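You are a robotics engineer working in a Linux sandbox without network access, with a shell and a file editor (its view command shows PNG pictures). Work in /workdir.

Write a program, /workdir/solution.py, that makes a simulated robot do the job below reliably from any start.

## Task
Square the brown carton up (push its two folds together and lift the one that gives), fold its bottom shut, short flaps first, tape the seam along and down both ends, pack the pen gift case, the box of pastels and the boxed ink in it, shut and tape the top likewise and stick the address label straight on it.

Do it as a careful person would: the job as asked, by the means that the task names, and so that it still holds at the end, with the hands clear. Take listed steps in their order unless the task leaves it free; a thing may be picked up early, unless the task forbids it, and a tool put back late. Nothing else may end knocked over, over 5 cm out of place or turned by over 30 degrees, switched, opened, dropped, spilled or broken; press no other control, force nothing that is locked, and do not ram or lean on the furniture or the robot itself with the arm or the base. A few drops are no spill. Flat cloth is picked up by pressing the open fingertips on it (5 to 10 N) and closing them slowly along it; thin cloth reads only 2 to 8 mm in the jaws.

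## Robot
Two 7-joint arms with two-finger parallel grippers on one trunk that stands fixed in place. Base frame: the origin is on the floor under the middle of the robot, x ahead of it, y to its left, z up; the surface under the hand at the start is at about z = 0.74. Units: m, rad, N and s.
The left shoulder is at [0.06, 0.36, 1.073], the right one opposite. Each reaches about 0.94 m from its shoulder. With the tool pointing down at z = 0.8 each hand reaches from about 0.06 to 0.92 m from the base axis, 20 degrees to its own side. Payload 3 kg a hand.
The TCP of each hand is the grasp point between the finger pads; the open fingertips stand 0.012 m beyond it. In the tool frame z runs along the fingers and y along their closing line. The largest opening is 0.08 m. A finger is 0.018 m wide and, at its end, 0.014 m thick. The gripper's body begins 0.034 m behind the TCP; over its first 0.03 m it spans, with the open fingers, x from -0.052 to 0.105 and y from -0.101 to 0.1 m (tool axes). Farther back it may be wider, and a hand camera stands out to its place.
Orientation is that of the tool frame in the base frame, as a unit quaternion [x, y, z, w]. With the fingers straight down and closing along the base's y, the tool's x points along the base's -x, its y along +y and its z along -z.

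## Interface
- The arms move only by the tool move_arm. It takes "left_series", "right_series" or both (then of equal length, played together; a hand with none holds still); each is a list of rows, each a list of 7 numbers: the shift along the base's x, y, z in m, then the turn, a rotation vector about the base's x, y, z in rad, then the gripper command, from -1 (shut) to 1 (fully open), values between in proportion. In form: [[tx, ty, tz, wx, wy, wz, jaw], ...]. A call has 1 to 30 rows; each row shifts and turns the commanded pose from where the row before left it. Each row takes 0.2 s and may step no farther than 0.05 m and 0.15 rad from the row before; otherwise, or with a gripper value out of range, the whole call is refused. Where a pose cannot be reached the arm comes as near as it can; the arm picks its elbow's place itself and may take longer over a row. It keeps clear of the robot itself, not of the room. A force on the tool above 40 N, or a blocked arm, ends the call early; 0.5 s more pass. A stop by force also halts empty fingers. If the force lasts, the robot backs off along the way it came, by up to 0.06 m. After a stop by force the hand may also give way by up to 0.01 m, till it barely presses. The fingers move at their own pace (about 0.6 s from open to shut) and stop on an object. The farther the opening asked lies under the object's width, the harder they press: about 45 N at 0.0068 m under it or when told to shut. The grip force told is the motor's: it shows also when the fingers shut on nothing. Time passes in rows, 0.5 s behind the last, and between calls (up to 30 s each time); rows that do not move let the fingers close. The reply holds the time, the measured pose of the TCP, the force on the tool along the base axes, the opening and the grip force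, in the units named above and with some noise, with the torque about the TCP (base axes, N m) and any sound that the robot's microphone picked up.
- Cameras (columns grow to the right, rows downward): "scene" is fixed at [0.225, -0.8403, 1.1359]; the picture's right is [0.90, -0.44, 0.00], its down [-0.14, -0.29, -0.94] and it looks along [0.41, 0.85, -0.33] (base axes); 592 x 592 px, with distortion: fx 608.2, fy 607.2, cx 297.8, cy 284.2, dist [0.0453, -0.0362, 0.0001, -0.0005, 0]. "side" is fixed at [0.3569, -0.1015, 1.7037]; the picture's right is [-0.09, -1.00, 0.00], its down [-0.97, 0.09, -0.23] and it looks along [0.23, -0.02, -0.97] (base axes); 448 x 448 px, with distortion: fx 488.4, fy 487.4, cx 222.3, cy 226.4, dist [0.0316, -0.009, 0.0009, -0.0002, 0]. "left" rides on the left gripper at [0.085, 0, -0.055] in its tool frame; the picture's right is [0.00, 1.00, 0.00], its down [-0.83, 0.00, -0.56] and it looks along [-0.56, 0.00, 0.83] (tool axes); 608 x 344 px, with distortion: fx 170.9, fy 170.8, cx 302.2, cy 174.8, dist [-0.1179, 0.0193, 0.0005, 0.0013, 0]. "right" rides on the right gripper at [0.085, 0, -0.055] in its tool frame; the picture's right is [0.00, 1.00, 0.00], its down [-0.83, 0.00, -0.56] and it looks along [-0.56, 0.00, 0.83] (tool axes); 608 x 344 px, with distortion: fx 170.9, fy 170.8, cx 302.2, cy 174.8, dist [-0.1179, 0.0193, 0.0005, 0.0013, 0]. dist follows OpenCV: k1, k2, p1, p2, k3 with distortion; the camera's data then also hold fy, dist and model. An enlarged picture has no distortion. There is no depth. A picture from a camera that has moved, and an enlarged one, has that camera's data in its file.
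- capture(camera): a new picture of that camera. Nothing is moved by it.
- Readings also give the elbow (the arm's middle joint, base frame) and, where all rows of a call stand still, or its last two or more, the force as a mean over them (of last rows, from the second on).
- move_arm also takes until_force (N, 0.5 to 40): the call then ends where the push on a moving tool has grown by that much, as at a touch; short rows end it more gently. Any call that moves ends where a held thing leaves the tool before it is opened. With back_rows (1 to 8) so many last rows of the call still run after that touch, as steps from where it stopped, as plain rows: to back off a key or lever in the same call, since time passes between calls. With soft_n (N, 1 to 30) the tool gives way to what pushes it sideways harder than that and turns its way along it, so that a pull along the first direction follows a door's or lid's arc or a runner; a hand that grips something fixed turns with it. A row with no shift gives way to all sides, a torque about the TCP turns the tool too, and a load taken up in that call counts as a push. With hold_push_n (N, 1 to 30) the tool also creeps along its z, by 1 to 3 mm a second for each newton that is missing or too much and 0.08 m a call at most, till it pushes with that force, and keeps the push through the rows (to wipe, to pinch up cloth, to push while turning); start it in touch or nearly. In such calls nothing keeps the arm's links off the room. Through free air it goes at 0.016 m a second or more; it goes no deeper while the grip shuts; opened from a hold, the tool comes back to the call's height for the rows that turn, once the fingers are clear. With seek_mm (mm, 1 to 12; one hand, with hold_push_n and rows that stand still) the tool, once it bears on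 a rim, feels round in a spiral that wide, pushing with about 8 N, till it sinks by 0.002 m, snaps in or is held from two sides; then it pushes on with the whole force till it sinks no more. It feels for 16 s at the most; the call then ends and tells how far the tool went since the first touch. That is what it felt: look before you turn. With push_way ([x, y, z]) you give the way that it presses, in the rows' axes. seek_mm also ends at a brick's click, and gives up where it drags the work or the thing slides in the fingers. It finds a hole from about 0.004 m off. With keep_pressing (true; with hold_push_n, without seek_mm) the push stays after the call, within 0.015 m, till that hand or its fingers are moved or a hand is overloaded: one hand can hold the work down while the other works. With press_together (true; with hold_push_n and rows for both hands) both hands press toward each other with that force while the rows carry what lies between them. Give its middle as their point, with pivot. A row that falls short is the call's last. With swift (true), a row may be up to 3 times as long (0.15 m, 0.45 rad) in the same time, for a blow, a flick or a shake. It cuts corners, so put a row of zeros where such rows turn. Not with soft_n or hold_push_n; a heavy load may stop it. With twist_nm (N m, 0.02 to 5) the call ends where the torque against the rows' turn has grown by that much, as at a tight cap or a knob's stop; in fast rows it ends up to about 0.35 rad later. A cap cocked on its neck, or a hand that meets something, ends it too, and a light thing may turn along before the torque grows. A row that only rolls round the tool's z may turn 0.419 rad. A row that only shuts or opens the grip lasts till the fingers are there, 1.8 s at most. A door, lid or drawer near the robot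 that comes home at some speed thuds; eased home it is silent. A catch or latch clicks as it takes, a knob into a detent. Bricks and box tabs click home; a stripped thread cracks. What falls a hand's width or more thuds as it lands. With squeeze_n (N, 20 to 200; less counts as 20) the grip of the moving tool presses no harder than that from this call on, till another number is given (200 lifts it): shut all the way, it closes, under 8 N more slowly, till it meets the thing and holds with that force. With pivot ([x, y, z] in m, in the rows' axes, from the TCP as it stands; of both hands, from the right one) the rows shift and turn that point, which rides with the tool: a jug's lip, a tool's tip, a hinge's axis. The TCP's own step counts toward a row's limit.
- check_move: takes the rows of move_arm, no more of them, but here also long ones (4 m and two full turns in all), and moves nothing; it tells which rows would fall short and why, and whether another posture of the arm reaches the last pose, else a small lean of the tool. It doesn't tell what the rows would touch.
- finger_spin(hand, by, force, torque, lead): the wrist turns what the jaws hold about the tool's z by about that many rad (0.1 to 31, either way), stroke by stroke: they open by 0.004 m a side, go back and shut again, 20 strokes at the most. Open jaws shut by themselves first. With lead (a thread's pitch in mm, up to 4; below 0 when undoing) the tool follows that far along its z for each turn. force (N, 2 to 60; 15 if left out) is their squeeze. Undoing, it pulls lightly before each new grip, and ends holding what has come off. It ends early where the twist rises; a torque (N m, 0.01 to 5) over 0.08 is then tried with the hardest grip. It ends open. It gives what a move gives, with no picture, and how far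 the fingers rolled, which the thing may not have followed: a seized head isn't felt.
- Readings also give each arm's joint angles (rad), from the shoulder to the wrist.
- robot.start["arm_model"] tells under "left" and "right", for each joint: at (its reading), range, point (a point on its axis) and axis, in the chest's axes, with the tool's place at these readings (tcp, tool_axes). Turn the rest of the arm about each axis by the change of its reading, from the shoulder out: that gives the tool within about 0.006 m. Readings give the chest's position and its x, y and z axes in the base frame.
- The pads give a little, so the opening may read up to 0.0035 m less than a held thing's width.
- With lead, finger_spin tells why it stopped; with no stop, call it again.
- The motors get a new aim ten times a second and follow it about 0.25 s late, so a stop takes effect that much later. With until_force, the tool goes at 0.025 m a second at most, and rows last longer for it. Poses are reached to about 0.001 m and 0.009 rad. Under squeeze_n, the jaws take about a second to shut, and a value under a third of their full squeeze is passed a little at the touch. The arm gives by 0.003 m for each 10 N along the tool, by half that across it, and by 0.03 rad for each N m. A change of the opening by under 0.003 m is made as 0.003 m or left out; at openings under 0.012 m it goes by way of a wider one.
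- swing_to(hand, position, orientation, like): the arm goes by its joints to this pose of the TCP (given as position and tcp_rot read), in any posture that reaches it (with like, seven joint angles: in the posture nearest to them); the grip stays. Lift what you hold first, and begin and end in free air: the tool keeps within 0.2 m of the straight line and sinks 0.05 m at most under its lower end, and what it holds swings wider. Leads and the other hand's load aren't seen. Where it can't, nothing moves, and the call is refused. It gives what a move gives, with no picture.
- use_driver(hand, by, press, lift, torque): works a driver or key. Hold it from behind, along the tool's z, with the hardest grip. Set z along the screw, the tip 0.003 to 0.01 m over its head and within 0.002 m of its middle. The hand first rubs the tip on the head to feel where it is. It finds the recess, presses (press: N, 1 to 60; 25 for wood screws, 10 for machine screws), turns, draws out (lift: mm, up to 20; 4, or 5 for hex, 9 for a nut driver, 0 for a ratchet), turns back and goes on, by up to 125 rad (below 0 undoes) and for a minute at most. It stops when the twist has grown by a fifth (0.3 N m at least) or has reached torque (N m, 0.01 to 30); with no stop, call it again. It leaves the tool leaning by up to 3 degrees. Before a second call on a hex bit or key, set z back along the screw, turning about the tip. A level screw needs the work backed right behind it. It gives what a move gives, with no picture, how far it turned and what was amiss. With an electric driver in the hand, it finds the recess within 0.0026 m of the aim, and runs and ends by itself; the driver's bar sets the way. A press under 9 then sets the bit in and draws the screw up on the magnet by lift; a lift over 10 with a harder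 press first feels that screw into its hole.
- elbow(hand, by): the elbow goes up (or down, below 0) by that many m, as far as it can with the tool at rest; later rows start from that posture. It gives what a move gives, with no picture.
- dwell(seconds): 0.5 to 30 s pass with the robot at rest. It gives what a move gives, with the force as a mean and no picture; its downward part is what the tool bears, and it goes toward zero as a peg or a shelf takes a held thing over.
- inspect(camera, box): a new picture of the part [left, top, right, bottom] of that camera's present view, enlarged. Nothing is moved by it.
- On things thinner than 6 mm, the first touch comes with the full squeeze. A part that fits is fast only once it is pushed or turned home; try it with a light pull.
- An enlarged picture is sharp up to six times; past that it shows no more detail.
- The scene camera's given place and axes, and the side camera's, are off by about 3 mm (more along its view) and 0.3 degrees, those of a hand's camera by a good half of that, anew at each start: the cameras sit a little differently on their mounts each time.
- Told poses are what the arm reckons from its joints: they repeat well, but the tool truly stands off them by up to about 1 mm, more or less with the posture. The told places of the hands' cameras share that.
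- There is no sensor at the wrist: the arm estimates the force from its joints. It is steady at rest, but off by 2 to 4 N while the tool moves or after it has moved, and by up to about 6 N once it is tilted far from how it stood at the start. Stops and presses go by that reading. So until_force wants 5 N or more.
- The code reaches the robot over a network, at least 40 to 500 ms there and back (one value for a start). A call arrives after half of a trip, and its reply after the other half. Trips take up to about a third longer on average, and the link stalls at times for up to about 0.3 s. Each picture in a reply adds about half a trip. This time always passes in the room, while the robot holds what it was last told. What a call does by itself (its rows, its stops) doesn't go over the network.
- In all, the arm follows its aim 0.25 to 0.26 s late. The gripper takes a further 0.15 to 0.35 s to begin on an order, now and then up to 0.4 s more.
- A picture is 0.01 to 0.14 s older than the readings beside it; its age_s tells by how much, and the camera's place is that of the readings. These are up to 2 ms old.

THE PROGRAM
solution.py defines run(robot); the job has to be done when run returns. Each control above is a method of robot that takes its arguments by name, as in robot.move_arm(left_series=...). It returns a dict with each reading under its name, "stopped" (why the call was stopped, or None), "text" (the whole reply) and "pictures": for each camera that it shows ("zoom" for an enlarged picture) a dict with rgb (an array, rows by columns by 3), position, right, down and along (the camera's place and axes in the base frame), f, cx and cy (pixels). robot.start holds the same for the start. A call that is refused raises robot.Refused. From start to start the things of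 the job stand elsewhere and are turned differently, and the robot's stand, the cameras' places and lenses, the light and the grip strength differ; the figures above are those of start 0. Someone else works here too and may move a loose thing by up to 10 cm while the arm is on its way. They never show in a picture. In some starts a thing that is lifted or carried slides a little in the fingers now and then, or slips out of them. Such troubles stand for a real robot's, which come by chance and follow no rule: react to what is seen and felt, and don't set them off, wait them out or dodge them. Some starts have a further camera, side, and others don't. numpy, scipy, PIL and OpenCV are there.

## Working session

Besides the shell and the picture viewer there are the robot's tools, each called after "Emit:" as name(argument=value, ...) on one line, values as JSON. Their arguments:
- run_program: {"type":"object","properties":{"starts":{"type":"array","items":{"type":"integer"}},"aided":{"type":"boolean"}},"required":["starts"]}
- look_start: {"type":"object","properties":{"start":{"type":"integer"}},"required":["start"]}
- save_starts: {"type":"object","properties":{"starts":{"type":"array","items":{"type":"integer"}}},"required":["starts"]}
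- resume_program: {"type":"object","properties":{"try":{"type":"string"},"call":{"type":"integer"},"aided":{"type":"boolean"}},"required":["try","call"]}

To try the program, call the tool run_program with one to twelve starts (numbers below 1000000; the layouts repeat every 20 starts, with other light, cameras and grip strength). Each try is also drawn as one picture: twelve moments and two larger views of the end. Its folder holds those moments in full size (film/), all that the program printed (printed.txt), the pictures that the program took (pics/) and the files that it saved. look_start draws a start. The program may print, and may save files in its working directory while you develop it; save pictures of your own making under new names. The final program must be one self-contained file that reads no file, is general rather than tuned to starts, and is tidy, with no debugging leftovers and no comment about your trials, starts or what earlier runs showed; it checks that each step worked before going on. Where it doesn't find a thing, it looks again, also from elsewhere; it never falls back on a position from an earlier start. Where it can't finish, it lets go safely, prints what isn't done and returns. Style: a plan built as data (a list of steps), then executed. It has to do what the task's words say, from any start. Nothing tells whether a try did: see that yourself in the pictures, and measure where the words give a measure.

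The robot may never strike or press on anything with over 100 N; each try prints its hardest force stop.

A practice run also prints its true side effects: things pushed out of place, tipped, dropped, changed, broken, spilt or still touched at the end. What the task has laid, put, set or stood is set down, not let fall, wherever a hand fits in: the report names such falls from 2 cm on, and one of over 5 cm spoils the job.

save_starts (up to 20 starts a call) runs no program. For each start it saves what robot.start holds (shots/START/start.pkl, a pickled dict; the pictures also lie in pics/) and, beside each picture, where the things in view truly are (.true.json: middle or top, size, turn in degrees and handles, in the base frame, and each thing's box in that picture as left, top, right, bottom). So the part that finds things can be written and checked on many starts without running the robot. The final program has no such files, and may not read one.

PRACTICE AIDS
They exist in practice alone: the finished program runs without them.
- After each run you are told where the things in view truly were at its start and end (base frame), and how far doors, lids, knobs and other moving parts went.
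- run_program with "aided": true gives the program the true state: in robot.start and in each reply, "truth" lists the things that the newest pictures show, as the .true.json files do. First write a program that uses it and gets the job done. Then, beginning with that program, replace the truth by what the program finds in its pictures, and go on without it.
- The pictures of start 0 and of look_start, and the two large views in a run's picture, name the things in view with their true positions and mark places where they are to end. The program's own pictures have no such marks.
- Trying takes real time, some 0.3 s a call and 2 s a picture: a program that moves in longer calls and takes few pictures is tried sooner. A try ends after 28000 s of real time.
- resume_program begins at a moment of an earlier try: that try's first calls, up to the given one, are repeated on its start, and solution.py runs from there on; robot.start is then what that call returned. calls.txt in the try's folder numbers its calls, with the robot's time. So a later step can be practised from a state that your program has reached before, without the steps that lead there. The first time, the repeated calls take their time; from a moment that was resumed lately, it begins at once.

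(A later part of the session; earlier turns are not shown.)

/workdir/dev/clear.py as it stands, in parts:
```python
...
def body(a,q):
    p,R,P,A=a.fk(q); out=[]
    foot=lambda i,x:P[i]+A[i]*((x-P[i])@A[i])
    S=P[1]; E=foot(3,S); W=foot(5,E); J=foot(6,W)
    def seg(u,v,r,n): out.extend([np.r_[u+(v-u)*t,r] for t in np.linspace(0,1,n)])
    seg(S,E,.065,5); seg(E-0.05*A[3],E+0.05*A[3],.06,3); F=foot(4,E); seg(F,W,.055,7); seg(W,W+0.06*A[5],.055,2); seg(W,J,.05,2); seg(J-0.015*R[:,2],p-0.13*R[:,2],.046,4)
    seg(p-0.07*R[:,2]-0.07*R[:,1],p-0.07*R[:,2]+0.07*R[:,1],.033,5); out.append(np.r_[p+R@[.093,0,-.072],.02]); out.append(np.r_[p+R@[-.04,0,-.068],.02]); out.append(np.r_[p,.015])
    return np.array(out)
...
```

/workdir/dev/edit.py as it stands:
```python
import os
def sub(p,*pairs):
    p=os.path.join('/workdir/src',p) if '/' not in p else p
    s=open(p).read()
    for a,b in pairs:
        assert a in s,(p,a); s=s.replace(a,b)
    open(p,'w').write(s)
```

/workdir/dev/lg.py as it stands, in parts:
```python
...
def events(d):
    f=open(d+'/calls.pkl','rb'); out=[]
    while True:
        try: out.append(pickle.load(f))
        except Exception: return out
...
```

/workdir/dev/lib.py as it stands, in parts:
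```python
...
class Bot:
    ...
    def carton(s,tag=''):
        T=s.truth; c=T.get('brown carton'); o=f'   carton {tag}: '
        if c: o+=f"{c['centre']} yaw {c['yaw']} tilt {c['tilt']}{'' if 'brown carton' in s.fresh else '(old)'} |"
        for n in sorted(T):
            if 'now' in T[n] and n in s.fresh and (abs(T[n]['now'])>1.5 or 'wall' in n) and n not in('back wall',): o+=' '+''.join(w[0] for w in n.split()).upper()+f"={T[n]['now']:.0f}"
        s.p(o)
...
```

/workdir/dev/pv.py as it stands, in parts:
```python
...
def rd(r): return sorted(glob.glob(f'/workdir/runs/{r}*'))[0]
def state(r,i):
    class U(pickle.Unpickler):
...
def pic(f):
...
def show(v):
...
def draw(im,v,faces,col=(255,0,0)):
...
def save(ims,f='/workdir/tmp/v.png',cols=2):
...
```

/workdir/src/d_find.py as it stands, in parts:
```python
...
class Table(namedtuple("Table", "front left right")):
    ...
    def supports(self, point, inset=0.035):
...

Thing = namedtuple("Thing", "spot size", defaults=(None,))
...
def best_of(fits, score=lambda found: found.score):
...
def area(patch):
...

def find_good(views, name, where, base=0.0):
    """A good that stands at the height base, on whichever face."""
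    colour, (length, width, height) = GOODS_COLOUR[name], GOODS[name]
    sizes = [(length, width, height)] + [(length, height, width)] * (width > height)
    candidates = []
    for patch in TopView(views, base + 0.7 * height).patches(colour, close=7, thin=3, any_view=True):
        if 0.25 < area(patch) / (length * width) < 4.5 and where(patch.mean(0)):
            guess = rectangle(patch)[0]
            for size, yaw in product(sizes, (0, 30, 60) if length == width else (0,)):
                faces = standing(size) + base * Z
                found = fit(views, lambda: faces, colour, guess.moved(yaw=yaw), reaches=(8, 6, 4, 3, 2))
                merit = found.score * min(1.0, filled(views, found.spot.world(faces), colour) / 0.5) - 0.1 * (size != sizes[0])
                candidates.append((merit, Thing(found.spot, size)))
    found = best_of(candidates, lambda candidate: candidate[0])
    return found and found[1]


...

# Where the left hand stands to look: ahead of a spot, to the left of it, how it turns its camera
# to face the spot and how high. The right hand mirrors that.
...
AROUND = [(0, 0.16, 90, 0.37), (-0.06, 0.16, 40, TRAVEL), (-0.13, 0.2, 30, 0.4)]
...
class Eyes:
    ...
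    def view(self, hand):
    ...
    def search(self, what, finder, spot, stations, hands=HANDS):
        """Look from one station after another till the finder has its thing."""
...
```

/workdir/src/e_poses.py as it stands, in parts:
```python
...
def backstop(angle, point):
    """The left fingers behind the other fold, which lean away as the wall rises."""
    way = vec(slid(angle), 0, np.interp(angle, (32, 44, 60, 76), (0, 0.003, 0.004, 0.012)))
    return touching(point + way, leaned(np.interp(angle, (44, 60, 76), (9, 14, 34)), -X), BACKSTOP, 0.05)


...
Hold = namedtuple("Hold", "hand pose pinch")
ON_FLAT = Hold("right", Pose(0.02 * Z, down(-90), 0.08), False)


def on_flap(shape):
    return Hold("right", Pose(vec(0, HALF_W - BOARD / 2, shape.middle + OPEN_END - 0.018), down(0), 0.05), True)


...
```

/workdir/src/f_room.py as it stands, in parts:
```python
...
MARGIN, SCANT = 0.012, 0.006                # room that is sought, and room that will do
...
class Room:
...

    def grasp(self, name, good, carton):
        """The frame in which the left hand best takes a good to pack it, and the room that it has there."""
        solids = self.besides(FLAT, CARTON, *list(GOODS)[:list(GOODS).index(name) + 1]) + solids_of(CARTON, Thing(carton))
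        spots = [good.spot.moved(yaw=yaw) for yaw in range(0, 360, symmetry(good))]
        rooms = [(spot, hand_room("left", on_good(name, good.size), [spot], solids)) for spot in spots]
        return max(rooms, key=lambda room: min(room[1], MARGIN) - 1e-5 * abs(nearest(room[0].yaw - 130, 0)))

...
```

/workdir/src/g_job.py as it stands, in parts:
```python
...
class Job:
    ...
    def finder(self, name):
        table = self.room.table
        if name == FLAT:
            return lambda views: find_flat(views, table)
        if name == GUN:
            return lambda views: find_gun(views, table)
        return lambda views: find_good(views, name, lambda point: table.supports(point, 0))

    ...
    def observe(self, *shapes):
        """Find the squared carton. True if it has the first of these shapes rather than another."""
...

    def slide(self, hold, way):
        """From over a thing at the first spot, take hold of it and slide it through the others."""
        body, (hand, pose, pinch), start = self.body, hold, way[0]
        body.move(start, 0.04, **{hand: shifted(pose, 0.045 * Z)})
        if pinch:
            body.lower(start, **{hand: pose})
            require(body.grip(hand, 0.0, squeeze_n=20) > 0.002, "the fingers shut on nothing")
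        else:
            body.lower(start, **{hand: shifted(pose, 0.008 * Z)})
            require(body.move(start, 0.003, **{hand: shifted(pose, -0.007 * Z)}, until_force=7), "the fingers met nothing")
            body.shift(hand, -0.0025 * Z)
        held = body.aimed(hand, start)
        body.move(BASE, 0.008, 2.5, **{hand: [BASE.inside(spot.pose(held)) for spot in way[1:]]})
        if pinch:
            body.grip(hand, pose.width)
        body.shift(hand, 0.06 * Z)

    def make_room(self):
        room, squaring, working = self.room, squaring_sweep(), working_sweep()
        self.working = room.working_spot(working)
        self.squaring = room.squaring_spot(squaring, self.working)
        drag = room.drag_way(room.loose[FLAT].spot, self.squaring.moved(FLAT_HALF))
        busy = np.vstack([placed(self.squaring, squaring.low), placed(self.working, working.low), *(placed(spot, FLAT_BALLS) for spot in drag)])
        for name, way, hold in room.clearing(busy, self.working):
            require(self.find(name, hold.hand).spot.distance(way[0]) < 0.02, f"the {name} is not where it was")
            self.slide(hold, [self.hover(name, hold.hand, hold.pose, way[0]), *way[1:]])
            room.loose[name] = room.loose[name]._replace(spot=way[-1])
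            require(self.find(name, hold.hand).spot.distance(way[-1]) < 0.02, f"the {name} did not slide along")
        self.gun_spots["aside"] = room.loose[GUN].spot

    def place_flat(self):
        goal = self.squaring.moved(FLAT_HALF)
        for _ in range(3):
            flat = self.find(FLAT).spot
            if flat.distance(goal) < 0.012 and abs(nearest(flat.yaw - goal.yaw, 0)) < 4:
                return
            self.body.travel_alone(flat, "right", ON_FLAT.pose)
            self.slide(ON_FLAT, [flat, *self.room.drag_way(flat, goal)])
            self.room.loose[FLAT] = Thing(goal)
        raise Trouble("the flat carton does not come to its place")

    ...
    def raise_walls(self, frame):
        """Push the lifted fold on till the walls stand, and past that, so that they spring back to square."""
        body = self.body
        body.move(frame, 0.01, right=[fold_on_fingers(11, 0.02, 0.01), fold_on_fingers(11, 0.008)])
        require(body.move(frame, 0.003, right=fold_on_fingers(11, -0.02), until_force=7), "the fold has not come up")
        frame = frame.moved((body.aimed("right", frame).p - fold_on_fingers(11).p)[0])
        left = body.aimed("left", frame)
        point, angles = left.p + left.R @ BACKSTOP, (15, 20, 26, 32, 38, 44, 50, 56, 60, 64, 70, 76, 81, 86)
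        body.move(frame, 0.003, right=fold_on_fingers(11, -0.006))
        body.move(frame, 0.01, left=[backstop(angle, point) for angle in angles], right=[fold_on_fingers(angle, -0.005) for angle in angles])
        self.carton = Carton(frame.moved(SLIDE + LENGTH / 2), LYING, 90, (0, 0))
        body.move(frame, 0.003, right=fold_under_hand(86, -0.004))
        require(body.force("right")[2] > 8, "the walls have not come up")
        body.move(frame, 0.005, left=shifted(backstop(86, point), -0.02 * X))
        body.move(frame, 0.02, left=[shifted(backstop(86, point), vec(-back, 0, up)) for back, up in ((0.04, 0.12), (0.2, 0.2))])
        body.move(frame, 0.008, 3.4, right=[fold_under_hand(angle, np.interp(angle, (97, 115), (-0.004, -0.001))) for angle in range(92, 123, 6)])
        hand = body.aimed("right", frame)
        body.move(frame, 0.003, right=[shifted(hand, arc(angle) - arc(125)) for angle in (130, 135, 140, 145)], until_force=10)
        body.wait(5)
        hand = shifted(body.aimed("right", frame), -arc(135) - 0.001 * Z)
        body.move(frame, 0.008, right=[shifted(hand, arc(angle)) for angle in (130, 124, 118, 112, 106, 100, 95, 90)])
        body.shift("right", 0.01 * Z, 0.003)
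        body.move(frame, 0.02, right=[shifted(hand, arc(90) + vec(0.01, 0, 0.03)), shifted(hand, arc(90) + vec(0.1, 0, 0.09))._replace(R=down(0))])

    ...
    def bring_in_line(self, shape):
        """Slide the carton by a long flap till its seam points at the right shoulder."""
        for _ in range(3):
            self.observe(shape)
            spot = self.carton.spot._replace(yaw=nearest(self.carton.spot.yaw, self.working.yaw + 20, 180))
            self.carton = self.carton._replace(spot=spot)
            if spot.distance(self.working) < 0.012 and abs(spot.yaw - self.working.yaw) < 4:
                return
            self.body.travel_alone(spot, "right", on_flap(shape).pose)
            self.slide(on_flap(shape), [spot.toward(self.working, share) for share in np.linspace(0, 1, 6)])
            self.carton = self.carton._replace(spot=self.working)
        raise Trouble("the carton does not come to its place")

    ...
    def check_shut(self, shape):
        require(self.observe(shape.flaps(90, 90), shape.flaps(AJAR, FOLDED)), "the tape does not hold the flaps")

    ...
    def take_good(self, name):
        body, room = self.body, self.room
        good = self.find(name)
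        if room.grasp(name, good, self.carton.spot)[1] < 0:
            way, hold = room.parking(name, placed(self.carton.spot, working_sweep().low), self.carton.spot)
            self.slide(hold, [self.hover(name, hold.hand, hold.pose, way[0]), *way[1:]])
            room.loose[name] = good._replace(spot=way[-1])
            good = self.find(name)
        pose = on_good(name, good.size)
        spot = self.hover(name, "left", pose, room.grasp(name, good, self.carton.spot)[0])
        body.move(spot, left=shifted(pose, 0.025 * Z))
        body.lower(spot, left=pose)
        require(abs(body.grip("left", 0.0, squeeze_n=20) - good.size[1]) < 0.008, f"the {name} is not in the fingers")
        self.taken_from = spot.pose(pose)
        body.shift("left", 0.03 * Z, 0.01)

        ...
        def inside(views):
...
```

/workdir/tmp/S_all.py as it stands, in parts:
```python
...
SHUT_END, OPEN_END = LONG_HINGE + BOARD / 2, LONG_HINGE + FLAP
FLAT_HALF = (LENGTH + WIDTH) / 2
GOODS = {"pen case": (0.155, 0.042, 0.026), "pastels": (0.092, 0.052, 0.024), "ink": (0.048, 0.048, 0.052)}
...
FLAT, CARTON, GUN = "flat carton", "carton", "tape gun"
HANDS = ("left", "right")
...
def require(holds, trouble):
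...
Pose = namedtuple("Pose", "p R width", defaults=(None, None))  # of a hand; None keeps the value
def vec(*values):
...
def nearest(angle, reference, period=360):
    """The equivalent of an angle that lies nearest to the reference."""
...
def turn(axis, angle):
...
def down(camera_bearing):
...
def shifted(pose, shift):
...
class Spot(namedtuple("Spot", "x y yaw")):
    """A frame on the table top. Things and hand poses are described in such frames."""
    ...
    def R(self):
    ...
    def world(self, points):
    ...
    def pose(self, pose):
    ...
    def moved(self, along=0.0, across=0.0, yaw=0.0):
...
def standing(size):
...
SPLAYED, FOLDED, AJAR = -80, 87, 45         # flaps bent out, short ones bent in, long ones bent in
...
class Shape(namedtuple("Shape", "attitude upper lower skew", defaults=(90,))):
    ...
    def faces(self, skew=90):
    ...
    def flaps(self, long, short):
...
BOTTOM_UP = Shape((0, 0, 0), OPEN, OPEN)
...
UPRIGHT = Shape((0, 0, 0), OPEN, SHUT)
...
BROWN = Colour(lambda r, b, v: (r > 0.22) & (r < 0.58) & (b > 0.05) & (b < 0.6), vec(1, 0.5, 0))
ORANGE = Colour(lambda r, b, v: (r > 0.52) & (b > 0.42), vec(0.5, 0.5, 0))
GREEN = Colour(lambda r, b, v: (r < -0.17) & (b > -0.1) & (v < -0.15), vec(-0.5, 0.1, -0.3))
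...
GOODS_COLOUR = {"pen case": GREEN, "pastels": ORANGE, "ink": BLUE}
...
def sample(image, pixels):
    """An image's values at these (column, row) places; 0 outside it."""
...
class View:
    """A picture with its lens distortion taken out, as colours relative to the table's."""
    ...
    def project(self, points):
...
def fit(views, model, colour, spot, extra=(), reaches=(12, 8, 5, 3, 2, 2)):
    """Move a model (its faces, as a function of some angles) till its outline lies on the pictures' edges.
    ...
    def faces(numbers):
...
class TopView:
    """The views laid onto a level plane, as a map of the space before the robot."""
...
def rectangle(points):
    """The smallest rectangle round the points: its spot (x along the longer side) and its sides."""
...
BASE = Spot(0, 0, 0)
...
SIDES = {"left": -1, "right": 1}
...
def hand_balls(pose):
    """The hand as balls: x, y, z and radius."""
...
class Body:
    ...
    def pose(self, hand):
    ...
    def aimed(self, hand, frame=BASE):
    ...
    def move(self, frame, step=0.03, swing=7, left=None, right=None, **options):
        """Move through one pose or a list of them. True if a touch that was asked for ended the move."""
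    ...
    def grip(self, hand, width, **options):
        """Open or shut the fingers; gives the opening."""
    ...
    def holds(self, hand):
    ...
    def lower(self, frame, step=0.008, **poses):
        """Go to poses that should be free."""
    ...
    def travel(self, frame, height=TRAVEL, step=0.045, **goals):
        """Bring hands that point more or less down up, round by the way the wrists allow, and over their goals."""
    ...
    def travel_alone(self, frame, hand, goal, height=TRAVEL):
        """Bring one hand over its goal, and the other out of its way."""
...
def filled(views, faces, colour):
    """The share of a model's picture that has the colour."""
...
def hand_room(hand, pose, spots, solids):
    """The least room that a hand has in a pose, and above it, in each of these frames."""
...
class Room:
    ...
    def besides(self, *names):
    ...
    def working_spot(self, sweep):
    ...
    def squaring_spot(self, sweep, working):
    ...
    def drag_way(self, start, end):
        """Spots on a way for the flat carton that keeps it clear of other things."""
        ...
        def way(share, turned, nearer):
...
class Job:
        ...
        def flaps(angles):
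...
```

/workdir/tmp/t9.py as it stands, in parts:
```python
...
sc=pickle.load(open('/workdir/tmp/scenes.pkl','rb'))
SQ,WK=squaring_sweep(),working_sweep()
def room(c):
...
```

View /workdir/tmp/v.png

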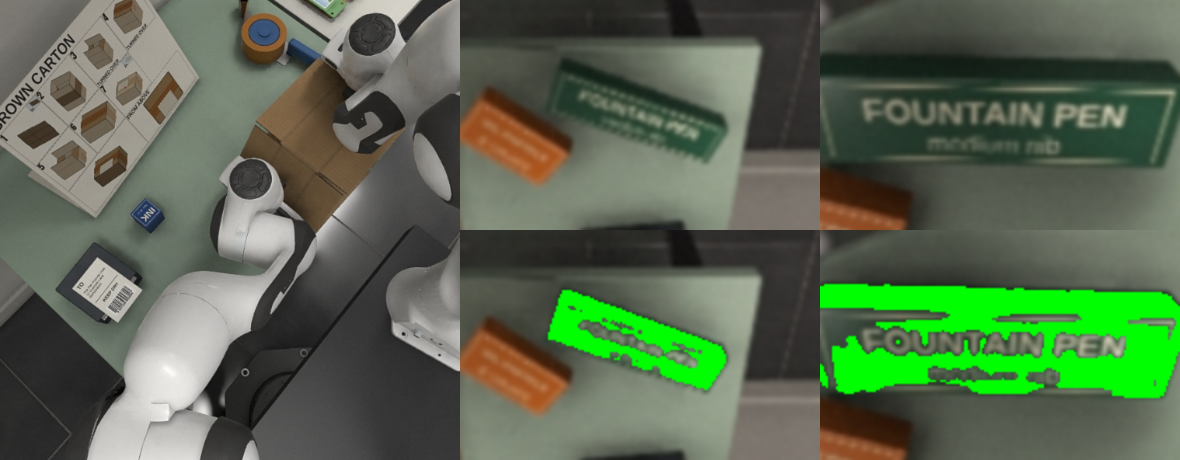

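```bash
cd /workdir && ls runs/113_start0/pics | grep png | awk '{printf "%s ",$0}' | grep -o ".\{80\}3[0-9][0-9]_scene.\{60\}"; cat >> dev/pv.py <<'EOF'
import lg
def picno(r):
    """call number -> picture file, for captures"""
    d=rd(r); fs=sorted((f for f in glob.glob(d+'/pics/*.png') if not f.split('/')[-1].startswith('000')),key=lambda f:int(f.split('/')[-1].split('_')[0]))
    caps=[n for k,n,x in lg.events(d) if k=='call' and x['name'] in('capture','inspect')]
    assert len(caps)==len(fs),(len(caps),len(fs)); return dict(zip(caps,fs))
def views(r,calls,job):
    m=picno(r); out=[]; last=None
    for k,n,x in lg.events(rd(r)):
        if k=='start': last=x
        if k=='call' and 'left_position' in x['r']: last=x['r']
        if k=='call' and n in calls:
            h='left' if 'left' in m[n] else 'right'; job.body.readings=last
            v=View(pic(m[n]),job.eyes.table_colour[h],np.vstack([hand_balls(job.body.pose(o)) for o in HANDS])); v.position+=job.body.pose(h).R@job.eyes.offset[h]; out.append(v)
    return out
def crop(im,v,p,w=100,h=70,f=1.5):
    u=v.project(vec(*p)).astype(int).clip((w,h),(700-w,460-h)); return cv2.resize(im[u[1]-h:u[1]+h,u[0]-w:u[0]+w],None,fx=f,fy=f)
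EOF
cat > tmp/e2.py <<'EOF'
import sys; sys.path.insert(0,'/workdir/dev')
from pv import *
ims=[]
j=state('113_start0',9)
for c in((263,264),(268,269)):
  vs=views('113_start0',c,j)
  for sh in(BOTTOM_UP.flaps(90,90),BOTTOM_UP.flaps(AJAR,FOLDED)):
    fa=lambda skew,*long: sh._replace(upper=(*long,*sh.upper[2:])).faces(skew)
    f=fit(vs,fa,BROWN,j.carton.spot,(90,*sh.upper[:2])); print(c,np.round(f.spot,3),f.extra.round(0),round(f.score,3))
    if c[0]==263: ims+=[crop(draw(show(v),v,f.spot.world(fa(*f.extra))),v,f.spot.world([0,0,.15]),110,85,1.3) for v in vs]
save(ims,cols=4)
for r,c,sp in(('113_start1',40,Spot(.371,.056,68)),('113_start1',43,Spot(.371,.056,68)),('113_start1',324,Spot(.372,.055,66)),('113_start9',254,Spot(.45,.075,87)),('113_start9',257,Spot(.45,.075,87))):
  j=state(r,2); vs=views(r,(c,),j)
  for size in((.155,.042,.026),(.155,.026,.042)):
    f=fit(vs,lambda:standing(size),GREEN,sp,reaches=(8,6,4,3,2)); print(r,c,size,np.round(f.spot,3),round(f.score,3),round(filled(vs,f.spot.world(standing(size)),GREEN),2))
EOF
python tmp/e2.py
```

```text
_right.png 241_right.png 244_right.png 303_right.png 306_left.png 307_right.png 308_scene.png 311_left.png 312_right.png 313_scene.png 314_zoom.png 3
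(263, 264) [  0.526  -0.233 216.804] [88. 86. 85.] 0.862
(263, 264) [  0.527  -0.232 216.572] [87. 44. 46.] 0.877
(268, 269) [  0.526  -0.232 216.635] [88. 86. 85.] 0.884
(268, 269) [  0.526  -0.232 216.522] [88. 43. 46.] 0.876
113_start1 40 (0.155, 0.042, 0.026) [3.7300e-01 5.6000e-02 6.7526e+01] 0.803 0.66
113_start1 40 (0.155, 0.026, 0.042) [3.6600e-01 5.9000e-02 6.7166e+01] 0.927 0.7
113_start1 43 (0.155, 0.042, 0.026) [3.7300e-01 5.5000e-02 6.8072e+01] 0.724 0.62
113_start1 43 (0.155, 0.026, 0.042) [3.6200e-01 5.0000e-02 6.7875e+01] 0.59 0.59
113_start1 324 (0.155, 0.042, 0.026) [3.7400e-01 5.5000e-02 6.5715e+01] 0.704 0.64
113_start1 324 (0.155, 0.026, 0.042) [3.6700e-01 5.9000e-02 6.5585e+01] 0.927 0.68
113_start9 254 (0.155, 0.042, 0.026) [4.5100e-01 7.4000e-02 8.6968e+01] 0.803 0.48
113_start9 254 (0.155, 0.026, 0.042) [4.4400e-01 7.6000e-02 8.6681e+01] 0.877 0.5
113_start9 257 (0.155, 0.042, 0.026) [4.4900e-01 7.4000e-02 8.6857e+01] 0.699 0.3
113_start9 257 (0.155, 0.026, 0.042) [4.5000e-01 7.5000e-02 8.6559e+01] 0.28 0.32
```

View /workdir/tmp/v.png

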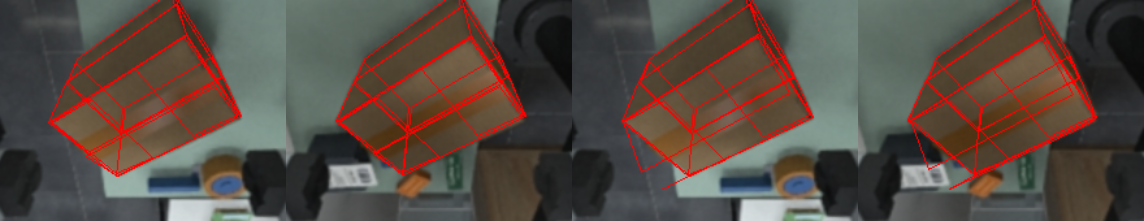

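```bash
cd /workdir && cat > tmp/e2.py <<'EOF'
import sys; sys.path.insert(0,'/workdir/dev')
from pv import *
def seam(vs,spot,shape):
    grid=np.array([[(x,y,shape.middle+SHUT_END) for y in(-0.012,-0.007,0.007,0.012,-0.05,-0.04,0.04,0.05)] for x in np.linspace(-0.095,0.095,24)])
    out=[]
    for v in vs:
        t=sample((v.colours@ORANGE.contrast).astype('f4'),v.project(spot.world(grid))); out.append((t[:,:4].mean(1)-t[:,4:].mean(1)).reshape(6,-1).mean(1))
    return np.round(100*np.array(out)).astype(int).tolist()
for r in sys.argv[1:]:
    step=None
    for k,n,x in lg.events(rd(r)):
        if k=='step': step=x[0]; done=False
        if k=='observe' and step in(7,9,19,21) and not done:
            done=True; j=state(r,step); vs=views(r,(n-1,n),j)
            print(r,step,seam(vs,Spot(*x['carton'][0]),BOTTOM_UP if step<10 else UPRIGHT))
EOF
python tmp/e2.py 113_start0 113_start1 113_start9
```

```text
113_start0 7 [[-4, -4, -1, -5, -1, 0], [-6, -6, -4, -5, -4, -2]]
113_start0 9 [[9, 5, -5, 8, 21, 29], [41, 40, 38, 34, 24, 14]]
113_start0 19 [[0, 1, 2, 5, 0, 0], [-1, 0, -10, -20, 0, 0]]
113_start0 21 [[1, -7, -13, -6, 10, 24], [44, 42, 39, 31, 19, 4]]
113_start1 7 [[-3, -3, -1, -8, -2, -1], [-7, -9, -9, -7, -4, -1]]
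113_start1 9 [[16, 6, -1, 9, 22, 28], [39, 39, 37, 32, 22, 9]]
113_start9 7 [[-8, -5, -2, -7, -2, -1], [-5, -6, -6, -5, -4, -2]]
113_start9 9 [[14, 10, -1, 13, 24, 31], [39, 38, 37, 32, 22, 9]]
113_start9 19 [[-1, -1, -5, -1, 0, -1], [-1, 0, -10, -25, -2, 0]]
113_start9 21 [[6, -2, -8, -2, 12, 26], [41, 41, 37, 30, 17, 3]]
```

```bash
cd /workdir && cat > tmp/e1.py <<'EOF'
import sys; sys.path.insert(0,'/workdir/dev')
from edit import sub
sub('e_poses.py',
('(0, 0.003, 0.004, 0.012)','(0, 0.0035, 0.0065, 0.014)'),
('''ON_FLAT = Hold("right", Pose(0.02 * Z, down(-90), 0.08), False)
''','''

def on_flat(start, end):
    """Both hands, side by side when the flat carton has turned half of the way."""
    across = -90 - (start.yaw + nearest(end.yaw, start.yaw)) / 2
    return [Hold(hand, Pose(side * 0.1 * turn(Z, across) @ X + 0.02 * Z, down(across + 90 - 90 * side), 0.02), False) for hand, side in SIDES.items()]
'''))
sub('d_find.py',
('''def find_good(views, name, where, base=0.0):
    """A good that stands at the height base, on whichever face."""
    colour, (length, width, height) = GOODS_COLOUR[name], GOODS[name]
    sizes = [(length, width, height)] + [(length, height, width)] * (width > height)
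    candidates = []
    for patch in TopView(views, base + 0.7 * height).patches(colour, close=7, thin=3, any_view=True):
        if 0.25 < area(patch) / (length * width) < 4.5 and where(patch.mean(0)):
            guess = rectangle(patch)[0]
            for size, yaw in product(sizes, (0, 30, 60) if length == width else (0,)):
                faces = standing(size) + base * Z
                found = fit(views, lambda: faces, colour, guess.moved(yaw=yaw), reaches=(8, 6, 4, 3, 2))
                merit = found.score * min(1.0, filled(views, found.spot.world(faces), colour) / 0.5) - 0.1 * (size != sizes[0])
                candidates.append((merit, Thing(found.spot, size)))
    found = best_of(candidates, lambda candidate: candidate[0])
    return found and found[1]
''','''def find_good(views, name, table):
    """A good on the table: on its base, or else on its side."""
    colour, (length, width, height) = GOODS_COLOUR[name], GOODS[name]
    patches = TopView(views, 0.7 * height).patches(colour, close=7, thin=3, any_view=True)
    guesses = [rectangle(patch)[0].moved(yaw=yaw) for patch in patches for yaw in ((0, 30, 60) if length == width else (0,))
               if 0.25 < area(patch) / (length * width) < 4.5 and table.supports(patch.mean(0), 0)]
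    for size in ((length, width, height), (length, height, width)):
        faces = standing(size)
        found = best_of((fit(views, lambda: faces, colour, guess, reaches=(8, 6, 4, 3, 2)) for guess in guesses),
                        lambda one: one.score * min(1.0, filled(views, one.spot.world(faces), colour) / 0.45))
        if found:
            return Thing(found.spot, size)
    return None
'''),
('''# Where the left hand stands''','''def seam_is_taped(views, carton):
    """The tape is more orange than the card beside it. It shines, so each stretch need only show in one view."""
    height = carton.shape.middle + SHUT_END
    grid = [[(x, side * y, height) for y in (0.007, 0.012, 0.04, 0.05) for side in (-1, 1)] for x in np.linspace(-0.095, 0.095, 24)]
    tints = np.array([sample((view.colours @ ORANGE.contrast).astype("f4"), view.project(carton.spot.world(grid))) for view in views])
    return (tints[..., :4] - tints[..., 4:]).reshape(len(views), 6, -1).mean(2).max(0).min() > 0.08


# Where the left hand stands'''))
s=open('/workdir/src/g_job.py').read()
a=s.index('    def slide(self'); b=s.index('    def make_room')
s=s[:a]+'''    def slide(self, holds, way):
        """From over a thing at the first spot, take hold of it and slide it through the others."""
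        body, start, pinch = self.body, way[0], holds[0].pinch
        poses = {hold.hand: hold.pose for hold in holds}

        def above(height):
            return {hand: shifted(pose, height * Z) for hand, pose in poses.items()}

        body.move(start, 0.04, **above(0.045))
        body.lower(start, **above(0 if pinch else 0.008))
        for hand, deep in above(-0.007).items():
            if pinch:
                require(body.grip(hand, 0.0, squeeze_n=20) > 0.002, "the fingers shut on nothing")
            else:
                require(body.move(start, 0.003, **{hand: deep}, until_force=7), "the fingers met nothing")
        held = {hand: shifted(body.aimed(hand, start), (0 if pinch else -0.0025) * Z) for hand in poses}
        body.move(BASE, 0.008, 2.5, **{hand: [BASE.inside(spot.pose(pose)) for spot in (start, *way)] for hand, pose in held.items()})
        if pinch:
            body.grip(holds[0].hand, holds[0].pose.width)
        body.move(BASE, **{hand: shifted(body.aimed(hand), 0.06 * Z) for hand in poses})

'''+s[b:]
open('/workdir/src/g_job.py','w').write(s)
sub('g_job.py',
('find_good(views, name, lambda point: table.supports(point, 0))','find_good(views, name, table)'),
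('self.slide(hold, [self','self.slide([hold], [self'),
('self.slide(on_flap(shape), ','self.slide([on_flap(shape)], '),
('''            self.body.travel_alone(flat, "right", ON_FLAT.pose)
            self.slide(ON_FLAT, [flat,''','''            holds = on_flat(flat, goal)
            self.body.travel(flat, **{hold.hand: hold.pose for hold in holds})
            self.slide(holds, [flat,'''),
('body.move(frame, 0.01, left=[backstop(angle','body.move(frame, 0.007, left=[backstop(angle'),
('''        require(self.observe(shape.flaps(90, 90), shape.flaps(AJAR, FOLDED)), "the tape does not hold the flaps")''',
'''        self.observe(shape.flaps(90, 90))
        self.eyes.search("tape on the seam", lambda views: seam_is_taped(views, self.carton), self.carton.spot, AROUND)'''),
('''        require(abs(body.grip("left", 0.0, squeeze_n=20) - good.size[1]) < 0.008, f"the {name} is not in the fingers")''',
'''        require(abs(vec(*good.size[1:]) - body.grip("left", 0.0, squeeze_n=20)).min() < 0.008, f"the {name} is not in the fingers")'''))
EOF
python tmp/e1.py; cat > tmp/e2.py <<'EOF'
import sys; sys.path.insert(0,'/workdir/tmp')
from t9 import *
for s,c in sc.items():
    r=room(c); wk=r.working_spot(WK); sq=r.squaring_spot(SQ,wk); fl=Spot(*c['fl']); goal=sq.moved(FLAT_HALF); way=[fl]+r.drag_way(fl,goal)
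    print(s,round(nearest(fl.yaw,-90)),[(h.hand[0],round(1000*hand_room(h.hand,h.pose,way,r.fixed)),round(1000*hand_room(h.hand,h.pose,way,r.besides(FLAT)))) for h in on_flat(fl,goal)],end=' | ')
EOF
python tmp/e2.py
```

```text
0 -53 [('l', 59, 36), ('r', 113, 65)] | 1 -97 [('l', 24, 24), ('r', 141, 19)] | 2 -10 [('l', 81, 17), ('r', 83, 9)] | 3 -110 [('l', 6, 6), ('r', 121, 103)] | 4 -80 [('l', 83, 30), ('r', 104, 95)] | 5 -88 [('l', 91, 19), ('r', 81, 12)] | 6 -105 [('l', 32, 22), ('r', 185, 51)] | 7 -90 [('l', 99, 19), ('r', 62, 45)] | 8 -45 [('l', 68, 22), ('r', 83, 14)] | 9 -90 [('l', 104, 30), ('r', 148, 51)] | 10 -95 [('l', 72, 37), ('r', 116, 17)] | 11 -90 [('l', 15, 15), ('r', 144, 25)] | 12 -88 [('l', 109, 80), ('r', 99, 27)] | 13 -65 [('l', 0, 0), ('r', 126, 16)] | 14 -118 [('l', 68, 47), ('r', 172, 50)] | 15 -91 [('l', 78, 34), ('r', 130, 64)] | 16 -90 [('l', 69, 49), ('r', 152, 51)] | 17 -116 [('l', 83, 27), ('r', 127, 24)] | 18 -69 [('l', 77, 30), ('r', 106, 47)] | 19 -122 [('l', 25, 25), ('r', 159, 20)] | 
```

```bash
cd /workdir && cat > tmp/e1.py <<'EOF'
import sys; sys.path.insert(0,'/workdir/dev')
from edit import sub
s=open('/workdir/src/e_poses.py').read()
a=s.index('def on_flat'); b=s.index('def on_flap')
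s=s[:a]+'''def holds_on_flat(hand, way):
    """The two hands stand side by side when the flat carton has turned half of the way."""
    side, across = SIDES[hand], -90 - (way[0].yaw + way[-1].yaw) / 2
    return [Hold(hand, Pose(side * 0.1 * turn(Z, across) @ X + 0.02 * Z, down(across + 90 - side * camera), 0.02), False) for camera in (90, 110, 125)]


'''+s[b:]
open('/workdir/src/e_poses.py','w').write(s)
sub('f_room.py',
('''    def grasp(self''','''    def drag_holds(self, way):
        solids = self.besides(FLAT)
        return [max(holds_on_flat(hand, way), key=lambda hold: min(hand_room(hold.hand, hold.pose, way, solids), MARGIN)) for hand in HANDS]

    def grasp(self'''))
sub('g_job.py',
('''            holds = on_flat(flat, goal)
''','''            way = [flat, *self.room.drag_way(flat, goal)]
            holds = self.room.drag_holds(way)
'''),('self.slide(holds, [flat, *self.room.drag_way(flat, goal)])','self.slide(holds, way)'))
EOF
python tmp/e1.py; sed -i 's/on_flat(fl,goal)/r.drag_holds(way)/' tmp/e2.py; python tmp/e2.py; dev/go snap=2
```

```text
0 -53 [('l', 59, 36), ('r', 113, 65)] | 1 -97 [('l', 24, 24), ('r', 141, 19)] | 2 -10 [('l', 81, 17), ('r', 70, 11)] | 3 -110 [('l', 23, 23), ('r', 121, 103)] | 4 -80 [('l', 83, 30), ('r', 104, 95)] | 5 -88 [('l', 91, 19), ('r', 81, 12)] | 6 -105 [('l', 32, 22), ('r', 185, 51)] | 7 -90 [('l', 99, 19), ('r', 62, 45)] | 8 -45 [('l', 68, 22), ('r', 83, 14)] | 9 -90 [('l', 104, 30), ('r', 148, 51)] | 10 -95 [('l', 72, 37), ('r', 116, 17)] | 11 -90 [('l', 15, 15), ('r', 144, 25)] | 12 -88 [('l', 109, 80), ('r', 99, 27)] | 13 -65 [('l', 0, 0), ('r', 126, 16)] | 14 -118 [('l', 68, 47), ('r', 172, 50)] | 15 -91 [('l', 78, 34), ('r', 130, 64)] | 16 -90 [('l', 69, 49), ('r', 152, 51)] | 17 -116 [('l', 83, 27), ('r', 127,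 24)] | 18 -69 [('l', 77, 30), ('r', 106, 47)] | 19 -122 [('l', 25, 25), ('r', 159, 20)] | 
```

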